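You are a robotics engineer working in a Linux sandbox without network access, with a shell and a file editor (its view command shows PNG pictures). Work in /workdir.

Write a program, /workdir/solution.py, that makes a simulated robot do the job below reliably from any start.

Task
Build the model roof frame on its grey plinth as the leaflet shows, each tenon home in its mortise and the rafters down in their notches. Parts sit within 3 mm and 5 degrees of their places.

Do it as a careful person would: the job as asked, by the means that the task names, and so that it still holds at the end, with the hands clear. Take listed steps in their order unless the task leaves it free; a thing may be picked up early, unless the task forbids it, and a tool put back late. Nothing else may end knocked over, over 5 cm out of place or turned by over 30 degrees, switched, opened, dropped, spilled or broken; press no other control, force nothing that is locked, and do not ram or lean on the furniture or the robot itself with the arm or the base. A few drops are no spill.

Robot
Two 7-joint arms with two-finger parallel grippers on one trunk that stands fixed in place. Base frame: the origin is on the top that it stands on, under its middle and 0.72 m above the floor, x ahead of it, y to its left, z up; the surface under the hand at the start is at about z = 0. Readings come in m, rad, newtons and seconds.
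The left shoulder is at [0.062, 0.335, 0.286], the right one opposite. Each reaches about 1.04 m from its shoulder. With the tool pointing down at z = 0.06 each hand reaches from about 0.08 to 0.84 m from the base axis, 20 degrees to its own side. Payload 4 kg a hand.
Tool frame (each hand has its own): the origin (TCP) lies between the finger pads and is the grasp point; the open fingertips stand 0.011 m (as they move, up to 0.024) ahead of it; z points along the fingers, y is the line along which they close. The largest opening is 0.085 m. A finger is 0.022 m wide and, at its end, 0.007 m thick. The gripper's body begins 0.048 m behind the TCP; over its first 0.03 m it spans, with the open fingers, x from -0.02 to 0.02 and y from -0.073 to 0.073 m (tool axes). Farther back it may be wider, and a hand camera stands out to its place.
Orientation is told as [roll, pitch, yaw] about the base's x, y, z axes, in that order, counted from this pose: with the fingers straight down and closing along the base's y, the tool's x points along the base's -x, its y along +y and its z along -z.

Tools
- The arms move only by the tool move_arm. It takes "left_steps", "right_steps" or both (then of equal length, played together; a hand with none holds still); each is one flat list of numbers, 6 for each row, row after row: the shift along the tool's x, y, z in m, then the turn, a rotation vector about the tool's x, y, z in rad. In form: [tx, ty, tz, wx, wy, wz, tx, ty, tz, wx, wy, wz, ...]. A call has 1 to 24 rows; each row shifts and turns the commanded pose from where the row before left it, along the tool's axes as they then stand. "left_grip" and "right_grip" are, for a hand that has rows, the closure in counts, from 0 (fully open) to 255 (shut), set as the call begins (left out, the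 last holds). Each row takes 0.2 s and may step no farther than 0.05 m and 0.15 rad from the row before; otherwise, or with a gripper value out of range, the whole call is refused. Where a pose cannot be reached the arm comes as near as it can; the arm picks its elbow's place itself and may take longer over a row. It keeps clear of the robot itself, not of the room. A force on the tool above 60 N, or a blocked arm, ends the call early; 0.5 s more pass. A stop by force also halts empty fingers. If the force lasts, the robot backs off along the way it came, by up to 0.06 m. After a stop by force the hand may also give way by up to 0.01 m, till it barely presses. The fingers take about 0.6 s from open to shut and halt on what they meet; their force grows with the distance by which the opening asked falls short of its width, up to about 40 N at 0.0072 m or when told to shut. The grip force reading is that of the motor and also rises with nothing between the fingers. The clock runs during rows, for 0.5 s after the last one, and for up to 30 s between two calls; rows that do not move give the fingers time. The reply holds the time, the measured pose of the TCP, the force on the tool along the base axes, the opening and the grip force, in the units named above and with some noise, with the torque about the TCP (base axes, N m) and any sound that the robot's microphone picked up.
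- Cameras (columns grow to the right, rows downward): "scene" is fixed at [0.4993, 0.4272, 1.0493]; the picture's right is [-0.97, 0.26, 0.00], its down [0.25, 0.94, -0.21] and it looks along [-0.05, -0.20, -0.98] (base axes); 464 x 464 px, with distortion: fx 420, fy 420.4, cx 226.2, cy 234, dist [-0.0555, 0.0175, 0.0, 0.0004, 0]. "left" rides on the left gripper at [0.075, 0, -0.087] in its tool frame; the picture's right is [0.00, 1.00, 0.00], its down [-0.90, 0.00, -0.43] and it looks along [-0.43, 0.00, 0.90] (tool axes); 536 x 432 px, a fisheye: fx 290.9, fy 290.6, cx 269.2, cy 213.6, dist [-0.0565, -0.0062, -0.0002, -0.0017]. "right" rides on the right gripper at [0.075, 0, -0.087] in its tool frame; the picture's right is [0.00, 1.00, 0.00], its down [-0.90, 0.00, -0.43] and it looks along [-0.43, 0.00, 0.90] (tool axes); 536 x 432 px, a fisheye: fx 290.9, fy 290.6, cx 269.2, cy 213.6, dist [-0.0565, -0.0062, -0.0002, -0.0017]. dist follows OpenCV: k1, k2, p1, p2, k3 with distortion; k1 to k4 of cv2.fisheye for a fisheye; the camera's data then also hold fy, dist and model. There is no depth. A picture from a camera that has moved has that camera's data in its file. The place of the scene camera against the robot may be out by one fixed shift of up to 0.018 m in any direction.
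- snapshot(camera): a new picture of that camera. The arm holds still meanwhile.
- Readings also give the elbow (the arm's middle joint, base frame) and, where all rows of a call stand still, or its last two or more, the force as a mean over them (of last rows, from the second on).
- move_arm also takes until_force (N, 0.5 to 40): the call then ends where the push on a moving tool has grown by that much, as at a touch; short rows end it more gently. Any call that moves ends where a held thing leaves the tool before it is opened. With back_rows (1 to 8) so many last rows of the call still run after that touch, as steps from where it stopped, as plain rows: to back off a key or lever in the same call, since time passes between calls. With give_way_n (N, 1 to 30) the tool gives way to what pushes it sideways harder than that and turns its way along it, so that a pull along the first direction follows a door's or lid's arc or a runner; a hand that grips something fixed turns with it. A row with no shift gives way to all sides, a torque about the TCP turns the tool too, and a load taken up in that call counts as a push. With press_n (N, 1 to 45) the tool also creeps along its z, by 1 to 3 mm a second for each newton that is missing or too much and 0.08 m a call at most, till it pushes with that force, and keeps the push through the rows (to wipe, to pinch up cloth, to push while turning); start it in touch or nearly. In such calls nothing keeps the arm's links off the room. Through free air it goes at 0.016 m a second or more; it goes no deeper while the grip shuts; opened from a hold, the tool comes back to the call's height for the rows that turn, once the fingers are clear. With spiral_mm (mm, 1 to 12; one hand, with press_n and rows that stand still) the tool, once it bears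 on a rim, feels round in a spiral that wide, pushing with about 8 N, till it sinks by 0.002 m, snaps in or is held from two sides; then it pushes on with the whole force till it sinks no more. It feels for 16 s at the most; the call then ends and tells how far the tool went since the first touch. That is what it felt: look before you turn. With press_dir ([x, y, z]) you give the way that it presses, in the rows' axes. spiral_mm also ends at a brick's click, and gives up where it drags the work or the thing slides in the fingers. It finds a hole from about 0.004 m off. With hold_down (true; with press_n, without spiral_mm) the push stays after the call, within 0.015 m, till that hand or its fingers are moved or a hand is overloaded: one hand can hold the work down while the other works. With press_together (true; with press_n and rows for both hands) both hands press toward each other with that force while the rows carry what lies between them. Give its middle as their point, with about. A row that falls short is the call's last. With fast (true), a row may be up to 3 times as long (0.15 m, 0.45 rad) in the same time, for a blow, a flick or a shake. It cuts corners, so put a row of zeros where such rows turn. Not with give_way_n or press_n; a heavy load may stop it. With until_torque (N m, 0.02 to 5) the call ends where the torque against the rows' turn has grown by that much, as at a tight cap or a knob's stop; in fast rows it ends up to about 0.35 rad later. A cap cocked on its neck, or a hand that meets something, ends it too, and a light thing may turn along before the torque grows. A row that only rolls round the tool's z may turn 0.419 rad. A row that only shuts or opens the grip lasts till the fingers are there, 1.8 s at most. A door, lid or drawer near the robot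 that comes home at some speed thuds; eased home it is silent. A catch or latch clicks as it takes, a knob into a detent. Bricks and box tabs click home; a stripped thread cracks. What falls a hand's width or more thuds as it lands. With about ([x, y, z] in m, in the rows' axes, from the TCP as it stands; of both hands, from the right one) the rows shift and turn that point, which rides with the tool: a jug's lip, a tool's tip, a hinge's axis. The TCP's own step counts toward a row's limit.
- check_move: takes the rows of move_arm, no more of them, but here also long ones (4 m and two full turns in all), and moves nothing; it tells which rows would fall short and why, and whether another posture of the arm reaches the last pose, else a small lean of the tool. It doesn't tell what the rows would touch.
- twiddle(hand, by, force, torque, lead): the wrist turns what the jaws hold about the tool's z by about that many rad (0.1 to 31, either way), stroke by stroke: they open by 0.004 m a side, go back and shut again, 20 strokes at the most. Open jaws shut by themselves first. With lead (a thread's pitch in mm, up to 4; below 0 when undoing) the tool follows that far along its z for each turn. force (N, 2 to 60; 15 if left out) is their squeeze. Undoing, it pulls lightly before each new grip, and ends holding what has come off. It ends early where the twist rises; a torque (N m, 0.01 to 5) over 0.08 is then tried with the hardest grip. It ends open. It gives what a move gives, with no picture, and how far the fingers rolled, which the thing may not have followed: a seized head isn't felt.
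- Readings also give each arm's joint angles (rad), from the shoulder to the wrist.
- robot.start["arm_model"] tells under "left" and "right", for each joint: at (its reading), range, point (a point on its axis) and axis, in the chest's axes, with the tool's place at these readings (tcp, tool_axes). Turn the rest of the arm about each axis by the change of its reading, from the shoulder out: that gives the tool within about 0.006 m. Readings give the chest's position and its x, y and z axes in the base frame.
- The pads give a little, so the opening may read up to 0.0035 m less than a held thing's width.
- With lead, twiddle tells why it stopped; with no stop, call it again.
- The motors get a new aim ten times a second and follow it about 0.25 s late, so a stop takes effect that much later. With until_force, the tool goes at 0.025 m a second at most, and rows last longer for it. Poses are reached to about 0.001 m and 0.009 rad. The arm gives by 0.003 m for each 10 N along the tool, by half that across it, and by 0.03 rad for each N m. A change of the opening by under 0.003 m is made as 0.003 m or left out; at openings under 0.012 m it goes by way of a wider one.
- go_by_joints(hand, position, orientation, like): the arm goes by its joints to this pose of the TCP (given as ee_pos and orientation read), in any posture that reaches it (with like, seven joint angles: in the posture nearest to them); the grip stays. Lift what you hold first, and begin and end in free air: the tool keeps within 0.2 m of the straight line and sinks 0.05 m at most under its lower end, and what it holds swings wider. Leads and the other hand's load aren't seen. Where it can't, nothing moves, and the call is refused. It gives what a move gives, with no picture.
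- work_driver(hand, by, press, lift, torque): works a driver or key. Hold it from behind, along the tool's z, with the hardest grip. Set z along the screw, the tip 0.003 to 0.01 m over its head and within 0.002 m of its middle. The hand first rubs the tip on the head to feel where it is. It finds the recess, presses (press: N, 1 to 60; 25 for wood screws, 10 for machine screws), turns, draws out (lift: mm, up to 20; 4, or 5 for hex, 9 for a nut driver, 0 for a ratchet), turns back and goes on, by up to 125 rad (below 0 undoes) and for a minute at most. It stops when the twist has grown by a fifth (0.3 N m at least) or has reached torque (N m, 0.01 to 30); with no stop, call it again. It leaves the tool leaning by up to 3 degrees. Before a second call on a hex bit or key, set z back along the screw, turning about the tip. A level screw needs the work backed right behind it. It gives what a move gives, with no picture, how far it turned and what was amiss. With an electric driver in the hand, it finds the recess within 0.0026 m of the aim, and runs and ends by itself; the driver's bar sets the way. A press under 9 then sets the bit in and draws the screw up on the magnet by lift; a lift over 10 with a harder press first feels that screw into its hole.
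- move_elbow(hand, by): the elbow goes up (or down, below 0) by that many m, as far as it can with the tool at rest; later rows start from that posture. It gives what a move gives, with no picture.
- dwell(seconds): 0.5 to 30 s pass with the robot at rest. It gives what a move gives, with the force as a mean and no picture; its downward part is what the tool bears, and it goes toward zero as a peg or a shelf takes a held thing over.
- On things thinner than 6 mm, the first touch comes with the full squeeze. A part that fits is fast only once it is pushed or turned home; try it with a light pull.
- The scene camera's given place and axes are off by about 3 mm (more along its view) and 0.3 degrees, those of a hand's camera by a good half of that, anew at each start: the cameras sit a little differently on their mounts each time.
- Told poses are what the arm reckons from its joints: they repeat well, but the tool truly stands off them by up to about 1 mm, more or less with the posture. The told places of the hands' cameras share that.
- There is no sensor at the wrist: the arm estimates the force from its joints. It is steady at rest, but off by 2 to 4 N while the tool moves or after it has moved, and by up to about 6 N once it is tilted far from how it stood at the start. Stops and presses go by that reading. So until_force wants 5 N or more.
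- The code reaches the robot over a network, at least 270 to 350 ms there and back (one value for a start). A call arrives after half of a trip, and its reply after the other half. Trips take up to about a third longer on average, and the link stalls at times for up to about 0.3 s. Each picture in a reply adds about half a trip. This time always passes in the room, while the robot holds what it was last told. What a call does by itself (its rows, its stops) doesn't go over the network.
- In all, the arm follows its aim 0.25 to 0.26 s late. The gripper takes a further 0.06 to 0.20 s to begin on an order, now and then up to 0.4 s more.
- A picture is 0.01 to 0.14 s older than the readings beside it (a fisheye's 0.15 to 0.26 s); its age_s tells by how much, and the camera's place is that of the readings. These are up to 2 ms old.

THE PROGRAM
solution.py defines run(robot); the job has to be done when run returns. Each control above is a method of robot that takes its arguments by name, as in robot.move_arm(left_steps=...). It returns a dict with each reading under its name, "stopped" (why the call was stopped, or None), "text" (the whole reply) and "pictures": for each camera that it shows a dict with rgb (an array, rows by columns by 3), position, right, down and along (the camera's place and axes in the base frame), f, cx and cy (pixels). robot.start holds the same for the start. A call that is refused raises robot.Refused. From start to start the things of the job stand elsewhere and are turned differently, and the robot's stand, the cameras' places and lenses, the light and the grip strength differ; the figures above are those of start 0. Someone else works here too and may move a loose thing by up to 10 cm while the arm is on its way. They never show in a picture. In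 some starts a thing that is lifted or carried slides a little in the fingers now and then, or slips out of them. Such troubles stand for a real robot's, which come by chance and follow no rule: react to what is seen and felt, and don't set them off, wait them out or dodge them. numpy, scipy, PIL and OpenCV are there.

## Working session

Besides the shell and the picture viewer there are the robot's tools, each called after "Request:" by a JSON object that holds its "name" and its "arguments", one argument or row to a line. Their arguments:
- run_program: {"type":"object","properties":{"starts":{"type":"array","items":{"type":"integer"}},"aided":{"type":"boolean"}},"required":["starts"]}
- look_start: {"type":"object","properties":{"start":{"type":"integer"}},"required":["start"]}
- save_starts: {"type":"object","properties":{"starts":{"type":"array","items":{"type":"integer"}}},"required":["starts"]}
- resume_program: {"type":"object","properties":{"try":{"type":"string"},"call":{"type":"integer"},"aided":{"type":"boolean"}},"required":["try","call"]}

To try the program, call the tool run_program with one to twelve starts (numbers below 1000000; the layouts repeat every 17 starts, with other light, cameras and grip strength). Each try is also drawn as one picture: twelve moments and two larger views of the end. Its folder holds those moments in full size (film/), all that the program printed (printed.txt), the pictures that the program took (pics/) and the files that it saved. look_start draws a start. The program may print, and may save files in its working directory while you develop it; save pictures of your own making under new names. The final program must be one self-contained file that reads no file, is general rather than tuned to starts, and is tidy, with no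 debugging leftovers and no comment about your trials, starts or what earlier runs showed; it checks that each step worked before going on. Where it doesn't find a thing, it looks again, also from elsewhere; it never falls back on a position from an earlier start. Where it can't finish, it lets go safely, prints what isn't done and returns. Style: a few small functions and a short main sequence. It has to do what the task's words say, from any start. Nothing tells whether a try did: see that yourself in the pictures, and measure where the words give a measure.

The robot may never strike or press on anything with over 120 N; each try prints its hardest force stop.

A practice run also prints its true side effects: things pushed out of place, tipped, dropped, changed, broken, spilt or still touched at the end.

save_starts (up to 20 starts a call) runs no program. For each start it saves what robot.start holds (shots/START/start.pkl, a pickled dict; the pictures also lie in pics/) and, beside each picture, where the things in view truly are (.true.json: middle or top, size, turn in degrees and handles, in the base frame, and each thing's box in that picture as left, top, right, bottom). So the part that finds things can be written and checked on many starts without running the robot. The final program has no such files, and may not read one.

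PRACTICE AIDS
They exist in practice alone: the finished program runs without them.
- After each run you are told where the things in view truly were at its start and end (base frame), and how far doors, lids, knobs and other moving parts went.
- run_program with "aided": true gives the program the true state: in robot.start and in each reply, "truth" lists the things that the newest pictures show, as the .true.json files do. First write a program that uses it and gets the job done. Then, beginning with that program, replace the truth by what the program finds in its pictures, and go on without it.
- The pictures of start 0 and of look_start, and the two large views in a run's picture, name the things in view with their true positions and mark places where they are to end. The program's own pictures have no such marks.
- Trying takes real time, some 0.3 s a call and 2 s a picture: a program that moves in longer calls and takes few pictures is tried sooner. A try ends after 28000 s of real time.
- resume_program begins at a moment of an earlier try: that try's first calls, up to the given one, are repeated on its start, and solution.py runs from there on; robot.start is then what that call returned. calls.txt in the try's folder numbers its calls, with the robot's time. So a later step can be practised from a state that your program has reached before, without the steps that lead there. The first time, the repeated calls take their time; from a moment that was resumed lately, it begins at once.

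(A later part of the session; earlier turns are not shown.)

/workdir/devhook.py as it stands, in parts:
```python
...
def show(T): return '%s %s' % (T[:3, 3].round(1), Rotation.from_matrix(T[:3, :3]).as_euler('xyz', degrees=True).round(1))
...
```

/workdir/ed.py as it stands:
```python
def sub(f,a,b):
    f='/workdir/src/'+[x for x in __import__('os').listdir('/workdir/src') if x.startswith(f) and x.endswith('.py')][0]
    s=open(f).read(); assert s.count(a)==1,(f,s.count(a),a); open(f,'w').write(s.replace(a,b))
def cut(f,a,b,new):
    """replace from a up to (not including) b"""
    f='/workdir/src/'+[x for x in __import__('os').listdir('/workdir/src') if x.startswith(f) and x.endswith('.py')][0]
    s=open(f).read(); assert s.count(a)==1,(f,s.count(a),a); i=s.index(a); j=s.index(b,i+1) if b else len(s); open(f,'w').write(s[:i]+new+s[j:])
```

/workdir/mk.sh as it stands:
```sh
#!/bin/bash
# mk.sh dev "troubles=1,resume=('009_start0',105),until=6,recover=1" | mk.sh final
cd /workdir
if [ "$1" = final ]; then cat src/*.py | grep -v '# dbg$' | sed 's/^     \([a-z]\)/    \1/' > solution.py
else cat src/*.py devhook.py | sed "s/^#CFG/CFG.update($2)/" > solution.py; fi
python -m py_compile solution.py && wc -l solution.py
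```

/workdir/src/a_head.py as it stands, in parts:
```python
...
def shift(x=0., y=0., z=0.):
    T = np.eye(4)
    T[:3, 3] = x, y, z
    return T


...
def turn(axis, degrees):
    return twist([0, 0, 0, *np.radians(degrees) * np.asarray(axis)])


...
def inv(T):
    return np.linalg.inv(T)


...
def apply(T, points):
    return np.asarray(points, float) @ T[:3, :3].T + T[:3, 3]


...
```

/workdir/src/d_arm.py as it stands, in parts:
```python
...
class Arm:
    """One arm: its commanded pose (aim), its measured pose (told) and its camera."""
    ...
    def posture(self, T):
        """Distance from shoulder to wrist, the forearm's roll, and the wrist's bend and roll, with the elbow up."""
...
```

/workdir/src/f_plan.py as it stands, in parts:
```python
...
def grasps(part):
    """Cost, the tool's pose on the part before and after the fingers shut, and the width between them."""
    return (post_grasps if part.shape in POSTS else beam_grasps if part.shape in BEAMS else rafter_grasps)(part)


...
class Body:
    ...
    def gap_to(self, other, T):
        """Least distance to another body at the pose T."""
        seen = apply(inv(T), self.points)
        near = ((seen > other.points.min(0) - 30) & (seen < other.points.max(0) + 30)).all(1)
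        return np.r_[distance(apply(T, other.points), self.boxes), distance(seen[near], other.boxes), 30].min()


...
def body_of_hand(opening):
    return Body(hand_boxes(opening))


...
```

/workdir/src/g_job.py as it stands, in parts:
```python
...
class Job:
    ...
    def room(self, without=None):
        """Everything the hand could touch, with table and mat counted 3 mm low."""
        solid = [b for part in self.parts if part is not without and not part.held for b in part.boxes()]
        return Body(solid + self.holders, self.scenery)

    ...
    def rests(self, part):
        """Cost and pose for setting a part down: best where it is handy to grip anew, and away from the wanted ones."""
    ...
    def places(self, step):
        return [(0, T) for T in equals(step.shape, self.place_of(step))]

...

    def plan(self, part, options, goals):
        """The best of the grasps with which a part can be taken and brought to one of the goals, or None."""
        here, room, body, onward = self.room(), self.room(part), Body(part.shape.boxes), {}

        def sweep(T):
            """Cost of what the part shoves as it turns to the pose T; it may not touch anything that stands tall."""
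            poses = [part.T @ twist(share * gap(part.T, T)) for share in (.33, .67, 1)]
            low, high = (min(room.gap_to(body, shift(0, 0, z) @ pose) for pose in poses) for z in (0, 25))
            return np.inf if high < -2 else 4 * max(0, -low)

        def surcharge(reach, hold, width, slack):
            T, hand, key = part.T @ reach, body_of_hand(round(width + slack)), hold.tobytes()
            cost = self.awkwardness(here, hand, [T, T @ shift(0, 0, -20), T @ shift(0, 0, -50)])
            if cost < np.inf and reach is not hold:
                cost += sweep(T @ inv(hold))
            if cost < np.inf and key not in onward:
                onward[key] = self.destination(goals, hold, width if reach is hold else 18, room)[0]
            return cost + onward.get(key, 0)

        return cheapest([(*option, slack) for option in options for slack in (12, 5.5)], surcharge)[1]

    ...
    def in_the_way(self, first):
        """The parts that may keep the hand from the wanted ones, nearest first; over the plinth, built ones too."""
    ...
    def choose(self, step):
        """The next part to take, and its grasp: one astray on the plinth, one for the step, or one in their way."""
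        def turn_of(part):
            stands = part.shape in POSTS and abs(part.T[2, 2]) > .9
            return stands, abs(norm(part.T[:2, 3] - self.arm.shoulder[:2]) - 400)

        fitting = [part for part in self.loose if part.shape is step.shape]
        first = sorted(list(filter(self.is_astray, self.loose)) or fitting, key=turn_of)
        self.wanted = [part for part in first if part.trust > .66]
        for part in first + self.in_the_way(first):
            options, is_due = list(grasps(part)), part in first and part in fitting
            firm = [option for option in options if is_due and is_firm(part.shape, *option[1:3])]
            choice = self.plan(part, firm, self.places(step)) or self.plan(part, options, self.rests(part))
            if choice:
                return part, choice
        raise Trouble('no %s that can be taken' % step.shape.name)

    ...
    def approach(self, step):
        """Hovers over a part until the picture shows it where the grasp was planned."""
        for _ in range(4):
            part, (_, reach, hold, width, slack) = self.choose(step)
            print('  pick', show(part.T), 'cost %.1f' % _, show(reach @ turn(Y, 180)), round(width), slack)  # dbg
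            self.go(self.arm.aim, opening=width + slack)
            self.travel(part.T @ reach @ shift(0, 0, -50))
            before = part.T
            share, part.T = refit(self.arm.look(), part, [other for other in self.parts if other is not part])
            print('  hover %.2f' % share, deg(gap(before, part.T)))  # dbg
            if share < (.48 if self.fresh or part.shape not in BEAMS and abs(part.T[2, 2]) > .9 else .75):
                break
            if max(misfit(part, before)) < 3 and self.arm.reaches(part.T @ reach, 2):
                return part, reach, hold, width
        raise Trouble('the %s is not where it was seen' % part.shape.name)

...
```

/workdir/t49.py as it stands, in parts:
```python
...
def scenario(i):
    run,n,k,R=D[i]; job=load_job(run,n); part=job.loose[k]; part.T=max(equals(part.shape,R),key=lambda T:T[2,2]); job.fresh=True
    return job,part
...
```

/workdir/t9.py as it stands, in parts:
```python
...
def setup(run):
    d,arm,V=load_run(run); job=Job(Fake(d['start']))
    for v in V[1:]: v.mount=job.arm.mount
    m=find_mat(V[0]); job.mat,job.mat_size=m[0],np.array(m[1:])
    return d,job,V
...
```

```bash
cd /workdir; cat o63?.txt | wc -l; grep -h -v ^OK o63?.txt | cut -c1-190; grep -h "^OK" o63?.txt | awk '{n=gsub(/>\(/,"&"); if(n>=3) print}' | cut -c1-190
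```

```text
183
FAIL l 123 step 3 at [113 264   9] rel [-379   84] t90  s>(664,217,t90) r>(424,287,t0) r>(455,66,t0) s>(752,115,t90) STUCK 113s
FAIL t 214 step 4 at [482 283  18] rel [-79  95] t90  t>B r>(725,248,t0) r>(595,320,t0) s>(347,163,t0) STUCK 167s
FAIL s 144 step 9 at [360 200  18] rel [-149   21] t89  r>(694,196,t0) r>(750,211,t0) r>(515,295,t0) STUCK 228s
OK   l 107 step 2 at [411 224  18] rel [-151   18] t90  l>B r>(730,249,t0) t>(533,323,t0) r>(644,97,t0) *l>(562,203,t90) *l>B 273s
OK   s 129 step 9 at [466 204  40] rel [-41  16] t89  s!>(720,242,t90) n!>(675,321,t0) *s>(755,136,t90) n>B s>B *s>B 127s
OK   l 153 step 3 at [136 302  20] rel [-362  100] t105  r>(701,247,t0) s>(680,104,t90) *l>(452,195,t90) *l>(526,171,t90) *l>B 81s
OK   r 194 step 14 at [278 195  33] rel [-290    2] t109  *r>(813,166,t90) *r>(815,249,t90) *r>(519,303,t0) *r>B 23s
OK   s 69 step 9 at [479 213  40] rel [-84   9] t89  s!>(755,249,t89) n!>(610,325,t0) n!>(809,217,t0) t!>(719,205,t0) *s>(757,136,t90) t>B n>B n>(541,322,t0) n>B s>B *s>B 455s
OK   r 148 step 13 at [254 179  33] rel [-255   -1] t109  *r>(798,281,t90) r>B *r>(685,271,t90) *r>(455,299,t0) *r>B 19s
```

```bash
cd /workdir && grep -h " t 214 " o49?.txt | cut -c1-170; cat > t64.py <<'E'
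from t49 import *
def reaches(self,T,ease):
    span, swivel, bend, roll = self.posture(T)
    return 261 - 2 * ease < span < self.upper + self.fore - 6 + ease and 8 - ease < bend < 110 + ease and abs(swivel) < LIM + 4 * ease and abs(roll) < 150 + 3 * ease
Arm.reaches=reaches
for i in map(int,sys.argv[1:]):
  for LIM in (90,120,180):
    job,part=scenario(i); job.wanted=[part]
    c=job.plan(part,list(grasps(part)),job.rests(part))
    print(i,LIM,c and (round(c[0]),show(part.T@c[1]@turn(Y,180)),np.round(job.arm.posture(part.T@c[1]))),flush=True)
E
OMP_NUM_THREADS=1 python t64.py 214 123
```

```text
OK   t 214 step 4 at [482 283  18] rel [-79  95] t90  *t>(474,325,t0) *t>B 27s
214 90 None
214 120 None
214 180 None
123 90 None
123 120 None
123 180 None
```

```bash
cd /workdir && cat > t64.py <<'E'
from t49 import *
for i in map(int,sys.argv[1:]):
  for keep in ([0,2,3],[0,1,2,3]):
    job,part=scenario(i); job.wanted=[part]; full=job.scenery; job.scenery=[full[k] for k in keep]
    c=job.plan(part,list(grasps(part)),job.rests(part))
    print(i,keep,c and (round(c[0]),show(part.T@c[1]@turn(Y,180)),np.round(job.arm.posture(part.T@c[1])),apply(part.T@c[1],(0,0,-310))),flush=True)
E
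OMP_NUM_THREADS=1 python t64.py 214 123
```

```text
214 [0, 2, 3] None
214 [0, 1, 2, 3] None
123 [0, 2, 3] None
123 [0, 1, 2, 3] None
```

```bash
cd /workdir && cat > t64.py <<'E'
from t49 import *
def reaches(self,T,ease):
    span, swivel, bend, roll = self.posture(T)
    return 261 - 2 * ease < span < self.upper + self.fore - 6 + ease and 8 - ease < bend < 110 + ease and abs(roll) < 150 + 3 * ease
Arm.reaches=reaches
for i in map(int,sys.argv[1:]):
    job,part=scenario(i); job.wanted=[part]; full=job.scenery; job.scenery=[full[k] for k in (0,2,3)]; here=job.room(); res=[]
    print(i,show(inv(job.plinth.T)@part.T),show(part.T))
    for cost,reach,hold,w in grasps(part):
        T=part.T@reach
        if T[2,2]<-.33 and job.arm.reaches(T,3): res.append((here.gap_to(body_of_hand(round(w+5.5)),T),cost,w,T))
    for g,c,w,T in sorted(res,key=lambda r:-r[0])[:5]: print('  gap %.1f cost %d w %d'%(g,c,w),show(T@turn(Y,180)),np.round(job.arm.posture(T)),apply(T,(0,0,-310)))
E
OMP_NUM_THREADS=1 python t64.py 214 123 144
```

```text
214 [-79.49  94.65 -12.9 ] [-90.09   0.05 178.01] [482.3  282.73  18.  ] [-90.     0.   175.11]
  gap 1.7 cost 59 w 44 [437.2  295.11  47.78] [  0.   -30.   -49.89] [ 290. -101.   28.  -15.] [337.35 413.66 316.25]
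  gap 0.9 cost 64 w 44 [434.   298.91  46.25] [  0.   -45.   -49.89] [ 268. -107.   47.    9.] [292.78 466.56 265.45]
  gap 0.7 cost 57 w 44 [437.2  295.11  45.78] [  0.   -30.   -49.89] [ 290. -102.   28.  -15.] [337.35 413.66 314.25]
  gap 0.5 cost 54 w 44 [440.93 290.68  47.53] [ -0.    15.   130.11] [335. -49.  16. 100.] [389.24 352.05 346.97]
  gap 0.5 cost 54 w 44 [440.93 290.68  47.53] [  0.   -15.   -49.89] [335. -49.  16. -80.] [389.24 352.05 346.97]
123 [-379.24   83.56  -22.73] [-89.9    0.15 146.12] [113.22 264.5    9.  ] [-90.     0.   145.68]
  gap 3.0 cost 76 w 22 [100.25 233.74  33.74] [ 20.75 -43.08  41.17] [319.  14.  46.  21.] [ 23.51  20.71 245.47]
  gap 2.9 cost 82 w 23 [102.   232.54  31.8 ] [ 28.5  -41.31  35.96] [332.  12.  49.  29.] [ 43.29   7.21 236.45]
  gap 2.9 cost 82 w 23 [102.   232.54  31.8 ] [ -28.5    41.31 -144.04] [ 332.   12.   49. -151.] [ 43.29   7.21 236.45]
  gap 2.8 cost 74 w 22 [ 99.82 234.03  31.81] [ 20.75 -43.08  41.17] [319.  14.  46.  20.] [ 23.09  21.   243.54]
  gap 2.8 cost 73 w 21 [ 99.27 234.4   34.61] [ 16.73 -43.76  43.94] [313.  14.  45.  16.] [ 13.32  27.67 249.02]
144 [-148.99   21.47  -12.77] [89.98  0.09 -1.89] [359.93 199.92  18.  ] [90.    0.   -2.38]
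  gap -0.5 cost 80 w 52 [359.93 199.92  43.72] [  0.     0.   177.62] [336.  -0.  21. -22.] [359.93 199.92 353.72]
  gap -0.5 cost 80 w 52 [359.93 199.92  43.72] [-0.   -0.   -2.38] [336.  -0.  21. 158.] [359.93 199.92 353.72]
  gap -4.4 cost 63 w 20 [356.5  210.54  42.43] [  12.63  -44.3  -101.27] [289. -81.  45.  18.] [331.35 430.98 258.93]
  gap -4.7 cost 61 w 20 [356.77 217.04  42.43] [  12.63  -44.3  -101.27] [292. -79.  45.  17.] [331.62 437.48 258.93]
  gap -4.8 cost 56 w 18 [360.9  223.37  46.25] [  0.   -45.   -92.38] [329. -64.  47.  -6.] [370.02 442.38 265.45]
```

```bash
cd /workdir && python - <<'E'
from ed import *
sub('g',"    def plan(self, part, options, goals):","    def plan(self, part, options, goals, ease):")
sub('g',"[T, T @ shift(0, 0, -20), T @ shift(0, 0, -50)])","[T, T @ shift(0, 0, -20), T @ shift(0, 0, -50)], ease)")
sub('g',"        for part in first + self.in_the_way(first):\n","        for part, ease in [(part, 0) for part in first + self.in_the_way(first)] + [(part, 3) for part in self.wanted]:\n")
sub('g',"self.plan(part, firm, self.places(step)) or self.plan(part, options, self.rests(part))","self.plan(part, firm, self.places(step), ease) or self.plan(part, options, self.rests(part), ease)")
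sub('g',"self.arm.reaches(part.T @ reach, 2)","self.arm.reaches(part.T @ reach, 4)")
E
OMP_NUM_THREADS=1 timeout 570 python t49.py t 0 1 214 144 | cut -c1-190;  cat o63?.txt | wc -l; grep -h -v ^OK o63?.txt | cut -c1-190
```

```text
FAIL t 214 step 4 at [482 283  18] rel [-79  95] t90  t>B r>(715,228,t0) r>(595,320,t0) s>(363,160,t0) STUCK 287s
205
FAIL l 123 step 3 at [113 264   9] rel [-379   84] t90  s>(664,217,t90) r>(424,287,t0) r>(455,66,t0) s>(752,115,t90) STUCK 113s
FAIL t 214 step 4 at [482 283  18] rel [-79  95] t90  t>B r>(725,248,t0) r>(595,320,t0) s>(347,163,t0) STUCK 167s
FAIL s 218 step 8 at [414 246  18] rel [-146   54] t90  s>B r>(744,201,t0) r>(514,318,t0) r>(731,321,t0) STUCK 336s
FAIL s 144 step 9 at [360 200  18] rel [-149   21] t89  r>(694,196,t0) r>(750,211,t0) r>(515,295,t0) STUCK 228s
```

```bash
cd /workdir && pkill -f t49.py; cat > t64.py <<'E'
from t49 import *
for i in map(int,sys.argv[1:]):
    job,part=scenario(i); job.wanted=[part]
    for k in range(3):
        c=job.plan(part,list(grasps(part)),job.rests(part),3)
        print(i,k,c and (round(c[0]),c[3:],show(part.T@c[1]@turn(Y,180)),np.round(job.arm.posture(part.T@c[1])),job.room().gap_to(body_of_hand(round(c[3]+c[4])),part.T@c[1])),flush=True)
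        if c: break
        job.loose.remove(job.in_the_way([part])[0])
E
OMP_NUM_THREADS=1 timeout 550 python t64.py 144 218 272 107; cat o63?.txt | wc -l
```

```text
144 0 (80, (np.float64(52.0), 12), '[359.93 199.92  43.72] [  0.     0.   177.62]', array([336.,  -0.,  21., -22.]), np.float32(-0.45036507))
218 0 (65, (np.float64(18.91737883795532), 5.5), '[409.4  281.74  45.73] [  4.24 -44.92 -87.69]', array([358., -63.,  49.,  -8.]), np.float32(-0.23602486))
272 0 (80, (np.float64(70.0), 5.5), '[345.97 197.25  39.71] [ -0.   -15.   168.42]', array([400.,  -4.,  41.,  -8.]), np.float32(0.5078888))
107 0 None
107 1 (48, (np.float64(18.0), 5.5), '[407.36 208.48  45.5 ] [-0.   -0.   76.68]', array([377.,   0.,  26.,  83.]), np.float32(-1.0287476))
205
```

```bash
cd /workdir && cp -r src src_bak31; ./mk.sh dev "troubles=19,random=[[1,2,3],[4,5,6,7],[8,9],[10,11,12,13,14]],most=17,seed=5"
```

```text
1779 solution.py
```

Request:
{"name": "run_program", "arguments": {
  "starts": [59,66,67,65]
}}

```text
start 59: the program ran to its end; ended at 1175 s after 571 calls; force stops 0; side effects: none; picture: runs/040_start59/film.png
truly, at the start (base frame, m): model plinth middle [0.47, 0.191, 0.02], turned -179.0 degrees; long model post middle [0.262, 0.286, 0.067], turned -179.0 degrees; long model post middle [0.214, 0.285, 0.067], turned -179.0 degrees; long model post middle [0.166, 0.284, 0.067], turned -179.0 degrees; long model post middle [0.261, 0.334, 0.067], turned -179.0 degrees; model tie beam middle [0.556, 0.33, 0.017], turned -89.0 degrees; short model post middle [0.213, 0.333, 0.048], turned -179.0 degrees; model tie beam middle [0.374, 0.325, 0.017], turned -89.0 degrees; short model post middle [0.165, 0.332, 0.048], turned -179.0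 degrees; notched model beam middle [0.674, 0.221, 0.017], turned -89.0 degrees; notched model beam middle [0.722, 0.222, 0.017], turned -89.0 degrees; notched model beam middle [0.846, 0.178, 0.014], turned 64.0 degrees; model rafter pair middle [0.289, 0.158, 0.067], turned -179.0 degrees; model rafter pair middle [0.243, 0.157, 0.067], turned -179.0 degrees; model rafter pair middle [0.197, 0.156, 0.067], turned -179.0 degrees; model rafter pair middle [0.151, 0.155, 0.067], turned -179.0 degrees
truly, at the end (base frame, m): model plinth middle [0.47, 0.191, 0.02], turned -179.0 degrees; long model post middle [0.554, 0.248, 0.076], turned 91.0 degrees; long model post middle [0.384, 0.243, 0.076], turned -179.0 degrees; long model post middle [0.387, 0.133, 0.076], turned 92.0 degrees; long model post middle [0.557, 0.138, 0.076], turned 91.0 degrees; model tie beam middle [0.386, 0.188, 0.109], turned -179.0 degrees; short model post middle [0.556, 0.193, 0.143], turned -88.0 degrees; model tie beam middle [0.556, 0.193, 0.109], turned 1.0 degrees; short model post middle [0.386, 0.188, 0.143], turned -178.0 degrees; notched model beam middle [0.471, 0.136, 0.125], turned 2.0 degrees; notched model beam middle [0.469, 0.245, 0.125], turned 1.0 degrees; notched model beam middle [0.471, 0.191, 0.177], turned -178.0 degrees; model rafter pair middle [0.582, 0.194, 0.151], turned 1.0 degrees; model rafter pair middle [0.511, 0.192, 0.151], turned -179.0 degrees; model rafter pair middle [0.431, 0.19, 0.151], turned -179.0 degrees; model rafter pair middle [0.359, 0.187, 0.151], turned 1.0 degrees
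drops {1: 6, 7: 4, 9: 6, 10: 8}
Trouble: emulated slip at [0.2671, 0.3339, 0.153]
Trouble: stopped in row 5 (left hand): the held thing left the tool; the commanded pose is now the measured one
Trouble: the tie beam is not where it was seen
Trouble: emulated slip at [0.7207, 0.2215, 0.0612]
Trouble: emulated slip at [0.1772, 0.332, 0.1916]
Trouble: emulated slip at [0.8264, 0.1805, 0.1913]
The frame is built.
real 2356 cpu 481 calls 571 pics 205

start 66: the program ran to its end; ended at 2411 s after 1010 calls; force stops 0; side effects: none; picture: runs/040_start66/film.png
truly, at the start (base frame, m): model plinth middle [0.505, 0.174, 0.02], turned 179.0 degrees; long model post middle [0.301, 0.278, 0.067], turned 179.0 degrees; long model post middle [0.253, 0.279, 0.067], turned 179.0 degrees; long model post middle [0.205, 0.279, 0.067], turned 179.0 degrees; long model post middle [0.302, 0.326, 0.067], turned 179.0 degrees; model tie beam middle [0.586, 0.298, 0.017], turned 76.0 degrees; short model post middle [0.254, 0.327, 0.048], turned 179.0 degrees; model tie beam middle [0.415, 0.312, 0.017], turned -91.0 degrees; short model post middle [0.206, 0.327, 0.048], turned 179.0 degrees; notched model beam middle [0.71, 0.196, 0.017], turned -91.0 degrees; notched model beam middle [0.758, 0.196, 0.017], turned -91.0 degrees; notched model beam middle [0.83, 0.153, 0.017], turned 78.0 degrees; model rafter pair middle [0.323, 0.149, 0.067], turned 179.0 degrees; model rafter pair middle [0.277, 0.149, 0.067], turned 179.0 degrees; model rafter pair middle [0.231, 0.15, 0.067], turned 179.0 degrees; model rafter pair middle [0.185, 0.151, 0.067], turned 179.0 degrees
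truly, at the end (base frame, m): model plinth middle [0.473, 0.176, 0.02], turned -177.0 degrees; long model post middle [0.577, 0.269, 0.069], turned -11.0 degrees; long model post middle [0.5, 0.179, 0.04], turned 3.0 degrees; long model post middle [0.61, 0.185, 0.04], turned -171.0 degrees; long model post middle [0.477, 0.353, 0.017], turned -139.0 degrees; model tie beam middle [0.557, 0.147, 0.04], turned 86.0 degrees; short model post middle [0.6, 0.362, 0.077], turned -14.0 degrees; model tie beam middle [0.584, 0.334, 0.056], turned 171.0 degrees; notched model beam middle [0.256, -0.002, 0.03], turned -106.0 degrees; notched model beam middle [0.675, 0.291, 0.069], turned 171.0 degrees; notched model beam middle [0.691, 0.365, 0.065], turned 164.0 degrees; model rafter pair middle [0.452, 0.299, 0.065], turned 90.0 degrees; model rafter pair middle [0.538, 0.118, 0.05], turned -5.0 degrees; model rafter pair middle [0.697, 0.184, 0.02], turned -179.0 degrees; model rafter pair middle [0.738, 0.146, 0.015], turned -40.0 degrees; green cutting board middle [0.504, 0.199, 0.016], turned 179.0 degrees
drops {2: 7, 4: 14, 9: 4, 12: 4}
Trouble: emulated slip at [0.3026, 0.2667, 0.1511]
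Trouble: it is not known how the long post lies
Trouble: emulated slip at [0.5201, 0.2655, 0.1967]
Trouble: stopped in row 3 (left hand): the held thing left the tool; the commanded pose is now the measured one
Trouble: stopped in row 3 (left hand): the held thing left the tool; the commanded pose is now the measured one
Trouble: the grasp missed
Not done: long post, long post, long post, long post, tie beam, tie beam, notched beam, notched beam, short post, short post, notched beam, rafter pair, rafter pair, rafter pair, rafter pair
real 5756 cpu 2247 calls 1010 pics 375

start 67: the program ran to its end; ended at 1215 s after 612 calls; force stops 0; side effects: none; picture: runs/040_start67/film.png
truly, at the start (base frame, m): model plinth middle [0.569, 0.165, 0.02], turned 177.0 degrees; long model post middle [0.37, 0.278, 0.067], turned 177.0 degrees; long model post middle [0.322, 0.28, 0.067], turned 177.0 degrees; long model post middle [0.274, 0.283, 0.067], turned 177.0 degrees; long model post middle [0.373, 0.326, 0.067], turned 177.0 degrees; model tie beam middle [0.667, 0.296, 0.017], turned -93.0 degrees; short model post middle [0.325, 0.328, 0.048], turned 177.0 degrees; model tie beam middle [0.506, 0.327, 0.017], turned -61.0 degrees; short model post middle [0.277, 0.331, 0.048], turned 177.0 degrees; notched model beam middle [0.775, 0.178, 0.017], turned -93.0 degrees; notched model beam middle [0.823, 0.175, 0.017], turned -93.0 degrees; notched model beam middle [0.921, 0.14, 0.015], turned 74.0 degrees; model rafter pair middle [0.386, 0.148, 0.067], turned 177.0 degrees; model rafter pair middle [0.34, 0.15, 0.067], turned 177.0 degrees; model rafter pair middle [0.294, 0.153, 0.067], turned 177.0 degrees; model rafter pair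 middle [0.248, 0.156, 0.067], turned 177.0 degrees
truly, at the end (base frame, m): model plinth middle [0.569, 0.165, 0.02], turned 177.0 degrees; long model post middle [0.657, 0.215, 0.076], turned 177.0 degrees; long model post middle [0.488, 0.225, 0.076], turned 177.0 degrees; long model post middle [0.481, 0.114, 0.076], turned 177.0 degrees; long model post middle [0.651, 0.105, 0.076], turned 177.0 degrees; model tie beam middle [0.485, 0.17, 0.109], turned 177.0 degrees; short model post middle [0.655, 0.16, 0.143], turned 87.0 degrees; model tie beam middle [0.654, 0.16, 0.109], turned -3.0 degrees; short model post middle [0.485, 0.169, 0.143], turned 177.0 degrees; notched model beam middle [0.566, 0.11, 0.125], turned -3.0 degrees; notched model beam middle [0.573, 0.22, 0.125], turned -3.0 degrees; notched model beam middle [0.57, 0.165, 0.177], turned -3.0 degrees; model rafter pair middle [0.682, 0.16, 0.151], turned 177.0 degrees; model rafter pair middle [0.61, 0.163, 0.151], turned 177.0 degrees; model rafter pair middle [0.53, 0.167, 0.151], turned 177.0 degrees; model rafter pair middle [0.458, 0.171, 0.151], turned 177.0 degrees
drops {3: 5, 7: 10, 8: 16, 12: 8}
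Trouble: stopped in row 7 (left hand): the held thing left the tool; the commanded pose is now the measured one
Trouble: emulated slip at [0.2781, 0.2831, 0.1583]
Trouble: emulated slip at [0.7646, 0.199, 0.1845]
Trouble: emulated slip at [0.6208, 0.178, 0.2397]
Trouble: stopped in row 3 (left hand): the held thing left the tool; the commanded pose is now the measured one
Trouble: emulated slip at [0.3403, 0.15, 0.1551]
The frame is built.
real 2367 cpu 370 calls 612 pics 218

start 65: the program ran to its end; ended at 1059 s after 511 calls; force stops 0; side effects: none; picture: runs/040_start65/film.png
truly, at the start (base frame, m): model plinth middle [0.492, 0.177, 0.02], turned 180.0 degrees; long model post middle [0.288, 0.28, 0.067], turned 180.0 degrees; long model post middle [0.24, 0.28, 0.067], turned 180.0 degrees; long model post middle [0.192, 0.28, 0.067], turned 180.0 degrees; long model post middle [0.288, 0.328, 0.067], turned 180.0 degrees; model tie beam middle [0.607, 0.309, 0.017], turned -75.0 degrees; short model post middle [0.24, 0.328, 0.048], turned 180.0 degrees; model tie beam middle [0.401, 0.315, 0.017], turned -90.0 degrees; short model post middle [0.192, 0.328, 0.048], turned 180.0 degrees; notched model beam middle [0.73, 0.252, 0.017], turned 78.0 degrees; notched model beam middle [0.908, 0.235, 0.008], turned -97.0 degrees; notched model beam middle [0.794, 0.2, 0.017], turned -90.0 degrees; model rafter pair middle [0.31, 0.151, 0.067], turned 180.0 degrees; model rafter pair middle [0.264, 0.151, 0.067], turned 180.0 degrees; model rafter pair middle [0.218, 0.151, 0.067], turned 180.0 degrees; model rafter pair middle [0.172, 0.152, 0.067], turned 180.0 degrees
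truly, at the end (base frame, m): model plinth middle [0.493, 0.177, 0.02], turned 180.0 degrees; long model post middle [0.578, 0.232, 0.076], turned -91.0 degrees; long model post middle [0.408, 0.233, 0.076], turned 180.0 degrees; long model post middle [0.408, 0.123, 0.076], turned 90.0 degrees; long model post middle [0.578, 0.122, 0.076], turned 180.0 degrees; model tie beam middle [0.408, 0.178, 0.109], turned 180.0 degrees; short model post middle [0.578, 0.176, 0.143], turned -91.0 degrees; model tie beam middle [0.578, 0.176, 0.109], turned 180.0 degrees; short model post middle [0.408, 0.178, 0.143], turned 179.0 degrees; notched model beam middle [0.493, 0.122, 0.125], turned 180.0 degrees; notched model beam middle [0.493, 0.177, 0.177], turned -1.0 degrees; notched model beam middle [0.494, 0.232, 0.125], turned 0.0 degrees; model rafter pair middle [0.605, 0.176, 0.151], turned 0.0 degrees; model rafter pair middle [0.533, 0.176, 0.151], turned 0.0 degrees; model rafter pair middle [0.453, 0.177, 0.151], turned 0.0 degrees; model rafter pair middle [0.381, 0.179, 0.151], turned 180.0 degrees
drops {1: 8, 6: 5, 8: 4, 11: 3}
Trouble: emulated slip at [0.3632, 0.2776, 0.1513]
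Trouble: emulated slip at [0.7295, 0.253, 0.1058]
Trouble: emulated slip at [0.2469, 0.3274, 0.1039]
Trouble: it is not known how the short post lies
Trouble: emulated slip at [0.3105, 0.1461, 0.1547]
The frame is built.
real 2138 cpu 356 calls 511 pics 181
```

```bash
cd /workdir && cp keep_final3.py solution.py; grep -n "Trouble\|STEP\|  rest\|  pick\|!!" runs/040_start66/debug.txt | sed 's/  */ /g' | awk 'NR>48' | cut -c1-150 | head -75
```

```text
230:STEP 9 short post call 435 clock 977.8 real 2060
232:STEP 9 short post call 438 clock 979.7 real 2070
234: rest 36.4 [719.9 223.4 18. ] [-90.6 -90. 0. ] hold [ 9.9 -0. 29.8] [ 0. -30.1 180. ]
238:Trouble: it is not known how the short post lies
239:STEP 9 short post call 445 clock 1007.0 real 2128
248:STEP 9 short post call 465 clock 1039.0 real 2198
249: pick [721.5 199.2 17.3] [-39. -87.7 125.1] cost 37.0 [17.4 0. -6.7] [180. 40. 180.] 18 12
255:Trouble: the short post has slid in the fingers
256:STEP 9 short post call 477 clock 1095.5 real 2263
263:STEP 9 short post call 497 clock 1124.6 real 2357
274:STEP 10 notched beam call 509 clock 1171.9 real 2448
275: pick [830. 154. 17.1] [-1.2 0.2 77.6] cost 13.0 [-0. -6.1 22.9] [ 0. 15. 90.] 67 5.5
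278: rest 51.8 [687.2 295.6 17. ] [ 0. 0. -0.6] hold [ 0.2 -5.6 22.2] [ 0.3 14.9 90.2]
281:STEP 10 notched beam call 522 clock 1202.6 real 2499
282: pick [687.2 295.6 17. ] [ 0. 0. -0.6] cost -0.1 [ 0. -0. 19.] [ 0. -0. 180.] 18 12
296:STEP 11 rafter pair call 546 clock 1243.0 real 2589
297: pick [322.7 148.4 67.2] [-0.2 0.2 89.4] cost 2.0 [-4.2 0. 62.6] [ 0. -10. 0.] 12 12
309:STEP 12 rafter pair call 569 clock 1281.2 real 2686
310: pick [276.4 149.4 67.2] [ 0.2 -0.3 88.9] cost 0.0 [-0. 0. 63.] [ 0. -0. 0.] 12 12
314:Trouble: emulated slip at [0.276, 0.1484, 0.1554]
315:STEP 12 rafter pair call 580 clock 1298.5 real 2717
321:STEP 12 rafter pair call 599 clock 1330.4 real 2758
322: pick [276.7 149.4 67.2] [ 0.1 0.1 89.4] cost 0.0 [-0. 0. 63.] [ 0. -0. 0.] 12 12
332:STEP 13 rafter pair call 621 clock 1377.0 real 2856
333: pick [230.2 150.3 66.9] [ 0.6 -0.2 89. ] cost 0.0 [-0. 0. 63.] [ 0. -0. 0.] 12 12
345:STEP 14 rafter pair call 644 clock 1420.0 real 2955
346: pick [184.8 151.1 67.2] [ 0.2 -0.2 88.9] cost 0.0 [-0. 0. 63.] [ 0. -0. 0.] 12 12
350: !! 654 1440.2 ['heard: thud', 'stopped in row 12 (left hand): the held thing left the tool; the commanded pose is now the measured one'] [15. 9. 
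351:Trouble: stopped in row 12 (left hand): the held thing left the tool; the commanded pose is now the measured one
352:STEP 14 rafter pair call 654 clock 1440.2 real 2987
358:STEP 14 rafter pair call 673 clock 1469.3 real 3056
359: pick [375.5 196.5 58.8] [-33.6 0.1 -90.2] cost 28.4 [-47.1 -21.5 -2.7] [ 57.3 -32.8 49.9] 16 12
363: rest 58.2 [466.1 302.4 64.6] [ 0. 0. 179.4] hold [-46.8 -21.7 -2.4] [ 57.5 -33. 49.5]
367:Trouble: it is not known how the rafter pair lies
368:STEP 14 rafter pair call 689 clock 1546.8 real 3177
381:STEP 12 rafter pair call 725 clock 1630.2 real 3335
382: pick [464.3 168.7 159.3] [-6.5 -2.9 91.8] cost 0.0 [-0. 0. 63.] [ 0. -0. 0.] 12 12
387:Trouble: the frame is not as it was built
388:STEP 12 rafter pair call 737 clock 1682.0 real 3403
396:STEP 12 rafter pair call 758 clock 1716.8 real 3514
401:Trouble: the frame is not as it was built
402:STEP 12 rafter pair call 763 clock 1757.5 real 3587
408:STEP 13 rafter pair call 783 clock 1790.6 real 3663
409: rest 47.3 [741.9 226.1 64.6] [ 0. 0. 134.4] hold [-0.3 -0.2 68. ] [ 0.1 -0.1 -0. ]
412:STEP 13 rafter pair call 789 clock 1811.5 real 3711
413: pick [472.7 254.7 37. ] [88.7 0.5 -2.5] cost 41.6 [-72.2 21.5 -27.8] [-99.9 -44.1 14. ] 16 12
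417: rest 165.7 [737.5 146. 14.9] [90. 0. 89.4] hold [-71.9 21.2 -27.5] [-99.7 -44.2 13.8]
421:Trouble: it is not known how the rafter pair lies
422:STEP 13 rafter pair call 805 clock 1857.7 real 3789
443:Trouble: the plinth is not in view
444:STEP 0 long post call 843 clock 1948.0 real 4039
459:STEP 0 long post call 880 clock 2033.3 real 4526
460: pick [435.4 108.9 91.9] [ -8.7 19.9 -48.1] cost 2.0 [ 4.2 -0. 62.6] [ 0. -10. 180.] 12 12
463: rest 55.6 [451.4 300. 64.6] [ 0. 0. -0.6] hold [ 3.6 0.2 62.7] [ -0.1 -10. -179.5]
466:STEP 0 long post call 893 clock 2087.1 real 4597
467: pick [463.5 159.1 80.3] [ 30.7 15.9 -110.6] cost 2.0 [ 0. 3.1 30.2] [ 0. 10. 90.] 18 12
469:Trouble: the long post is not where it was seen
470:STEP 0 long post call 897 clock 2096.7 real 4619
485:STEP 0 long post call 935 clock 2189.6 real 5058
486: pick [461. 159.2 78.7] [ 34.8 15.8 -112.3] cost 13.0 [-11.6 0. 3.3] [ 0. -40. 0.] 18 12
503:Trouble: the long post is not seated
504:STEP 0 long post call 959 clock 2256.7 real 5179
519:STEP 0 long post call 996 clock 2346.6 real 5626
520: pick [376.5 230. 39.8] [ 90.7 0.7 -104.2] cost 29.0 [ 0. 24. -10.5] [-90. -90. 0.] 18 12
524: rest 79.0 [499.5 177.6 39.8] [89.9 -0. 3.2] hold [ -0.3 22.4 -10.7] [-10.3 -87.9 -79.6]
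```

View /workdir/runs/040_start66/film.png

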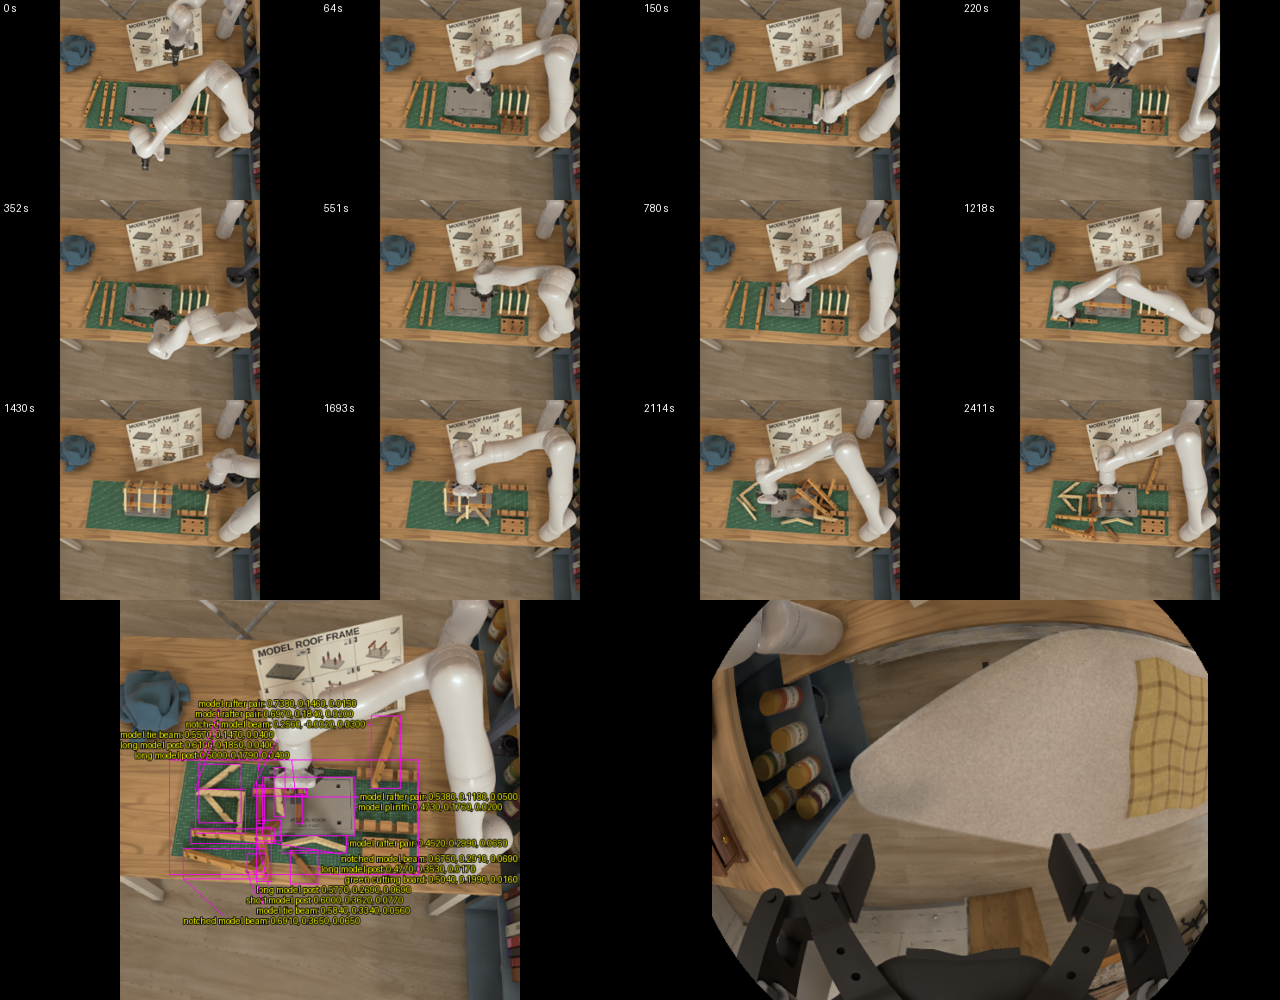

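```bash
cd /workdir && sed -n 353,424p runs/040_start66/debug.txt | grep -v "elbow\|STEP\|lies" | sed 's/  */ /g' | cut -c1-135; cat > t65.py <<'E'
from t9 import *
d,job,V=setup(sys.argv[1]); want=[int(a) for a in sys.argv[2:]]; ims=[]
for n in want:
    v=min(V[1:],key=lambda v:abs(v.e['n']-n)); im=v.rgb[...,::-1].copy(); cv2.putText(im,str(v.e['n']),(5,25),0,.8,(255,255,255),2); ims.append(im)
ims+=[ims[0]*0]*(-len(ims)%3)
cv2.imwrite('v.png',np.vstack([np.hstack(ims[k:k+3]) for k in range(0,len(ims),3)]))
E
python t65.py 040_start66 676 681 684 687 792 797 800 803 811
```

```text
 seated rafter pair 0.21 [-0.32 -0. -0.46 -1.04 0.14 0.26]
 seated rafter pair 0.88 [ 1.98 0.93 0.63 -0.23 0.49 -0.38]
 seated rafter pair 0.87 [ 1.13 0.79 0. -0.04 0.21 -0.35]
 seated rafter pair 0.91 [ 0.68 -0.41 0.54 -0.07 -0.29 -0.22]
survey 673 14 r0.82(375,196,58,t34)
 pick [375.5 196.5 58.8] [-33.6 0.1 -90.2] cost 28.4 [-47.1 -21.5 -2.7] [ 57.3 -32.8 49.9] 16 12
 hover 0.89 [ 0.22 0.12 0.2 0. -0.25 -0.25]
 gripped 16.6 [ 0.14 -0.03 0.49 -0.11 0.34 -0.1 ] [-1.8 -0.4 1. ]
 feel 682 [0.34 0.34 0.34 0.32] [ 0.16 -0.5 0.31 0.25 -0.15 -0.3 ]
 rest 58.2 [466.1 302.4 64.6] [ 0. 0. 179.4] hold [-46.8 -21.7 -2.4] [ 57.5 -33. 49.5]
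 feel 686 [0.38 0.38 0.38 0.33] [-0.51 -0.39 0.4 0.3 -0.54 -0.12]
 down [-0.01 -0.3 0.85 0.23 -0.12 -0.11] [-2. -1. 4.8]
 seated rafter pair 0.23 [-0.71 0.16 -1.33 -0.15 0.2 0.82]
 seated rafter pair 0.26 [ 3.03 0.69 -1.33 -0.27 0.9 -0.38]
 seated rafter pair 0.79 [ 2.74 0.07 1.22 -0.46 0.86 0.29]
 seated rafter pair 0.84 [ 0.62 -0.08 0.55 0.11 -0.24 0.21]
survey 708 12 r0.94(467,283,62,t19) r0.84(464,168,159,t7)
 seated rafter pair 0.23 [-0.76 0.16 -1.43 -0.34 -0.2 0.3 ]
 seated rafter pair 0.21 [ 0.41 -0.59 0.28 -0.39 -0.17 0.7 ]
 seated rafter pair 0.80 [-2.55 -0.11 0.5 0.58 -0.76 0.31]
 seated rafter pair 0.86 [ 0.42 -0.07 0.12 0.46 -0.36 0.2 ]
survey 725 12 r0.94(467,283,62,t19) r0.84(464,168,159,t7) r0.83(545,171,151,t1)
 pick [464.3 168.7 159.3] [-6.5 -2.9 91.8] cost 0.0 [-0. 0. 63.] [ 0. -0. 0.] 12 12
 hover 0.98 [-0.01 0.46 0.03 0.09 -0.2 0.02]
 gripped 12.200000000000001 [0.06 0.25 0.19 0.16 0.11 0.17] [-1. 0.7 0.7]
 destination [544.9 174.4 150.3] [ 0. 0.2 89.2] hold [-0.3 -0.3 63. ] [ 0.3 -0.3 -0.3]
 carriers ['0.89/237', '0.88/381', '0.34/356']
Trouble: the frame is not as it was built
 seated rafter pair 0.29 [ 0.54 -0.3 -0.76 -0.31 -0.46 -0.18]
 seated rafter pair 0.18 [ 0.37 -0.56 -0.6 0.89 0.4 0.2 ]
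 seated rafter pair 0.83 [-2.69 -0.18 0.55 0.35 -0.73 0.4 ]
 seated rafter pair 0.93 [ 0.79 -0.15 -0.07 0.28 -0.23 0.38]
survey 758 12 r0.80(545,171,151,t1) r0.93(473,254,37,t87)
 feel 759 [0.68 0.46 0.45 0.68] [ 1.39 0.31 -3.99 0.24 -0.34 -0.22]
 destination [545. 174.3 150.5] [ 0. 0.2 89.2] hold [-1.5 -0.2 66.7] [ 0.2 -0.7 -0.1]
 feel 761 [0.75 0.61 0.49 0.75] [-2.1 -0.07 -0.36 -0.02 0.51 -0.07]
 carriers ['0.89/237', '0.87/376', '0.38/357']
Trouble: the frame is not as it was built
 seated rafter pair 0.26 [-0.15 0.31 -1.42 1.1 1.46 -0.58]
 seated rafter pair 0.25 [-0.44 0.65 -0.8 0.17 -0.08 0.17]
 seated rafter pair 0.91 [-2.4 -0.04 -0.19 0.34 -0.66 0.51]
 seated rafter pair 0.83 [ 1.08 -0.14 -0.36 0.11 -0.21 0.29]
survey 783 13 r0.95(472,254,36,t89)
 rest 47.3 [741.9 226.1 64.6] [ 0. 0. 134.4] hold [-0.3 -0.2 68. ] [ 0.1 -0.1 -0. ]
 down [ 1. -0.33 0.79 -0.08 -0.2 -0.11] [-2. 0.8 4.6]
 pick [472.7 254.7 37. ] [88.7 0.5 -2.5] cost 41.6 [-72.2 21.5 -27.8] [-99.9 -44.1 14. ] 16 12
 hover 0.84 [ 0.84 -0.16 0.32 0.64 0.01 0.31]
 gripped 16.6 [ 0.35 0.12 -0.42 -0.15 -0.12 -0.04] [-0.1 0. 2.1]
 feel 798 [0.42 0.34 0.34 0.35] [ 1.2 -0.48 -0.22 -0.43 -2.75 0.35]
 rest 165.7 [737.5 146. 14.9] [90. 0. 89.4] hold [-71.9 21.2 -27.5] [-99.7 -44.2 13.8]
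 feel 802 [0.4 0.29 0.29 0.34] [ 0.66 -0.1 1.21 0.36 -3.52 -0.06]
 down [ 0.62 1.04 1.05 -0.51 -0.03 0.35] [-1. 0.5 2.4]
```

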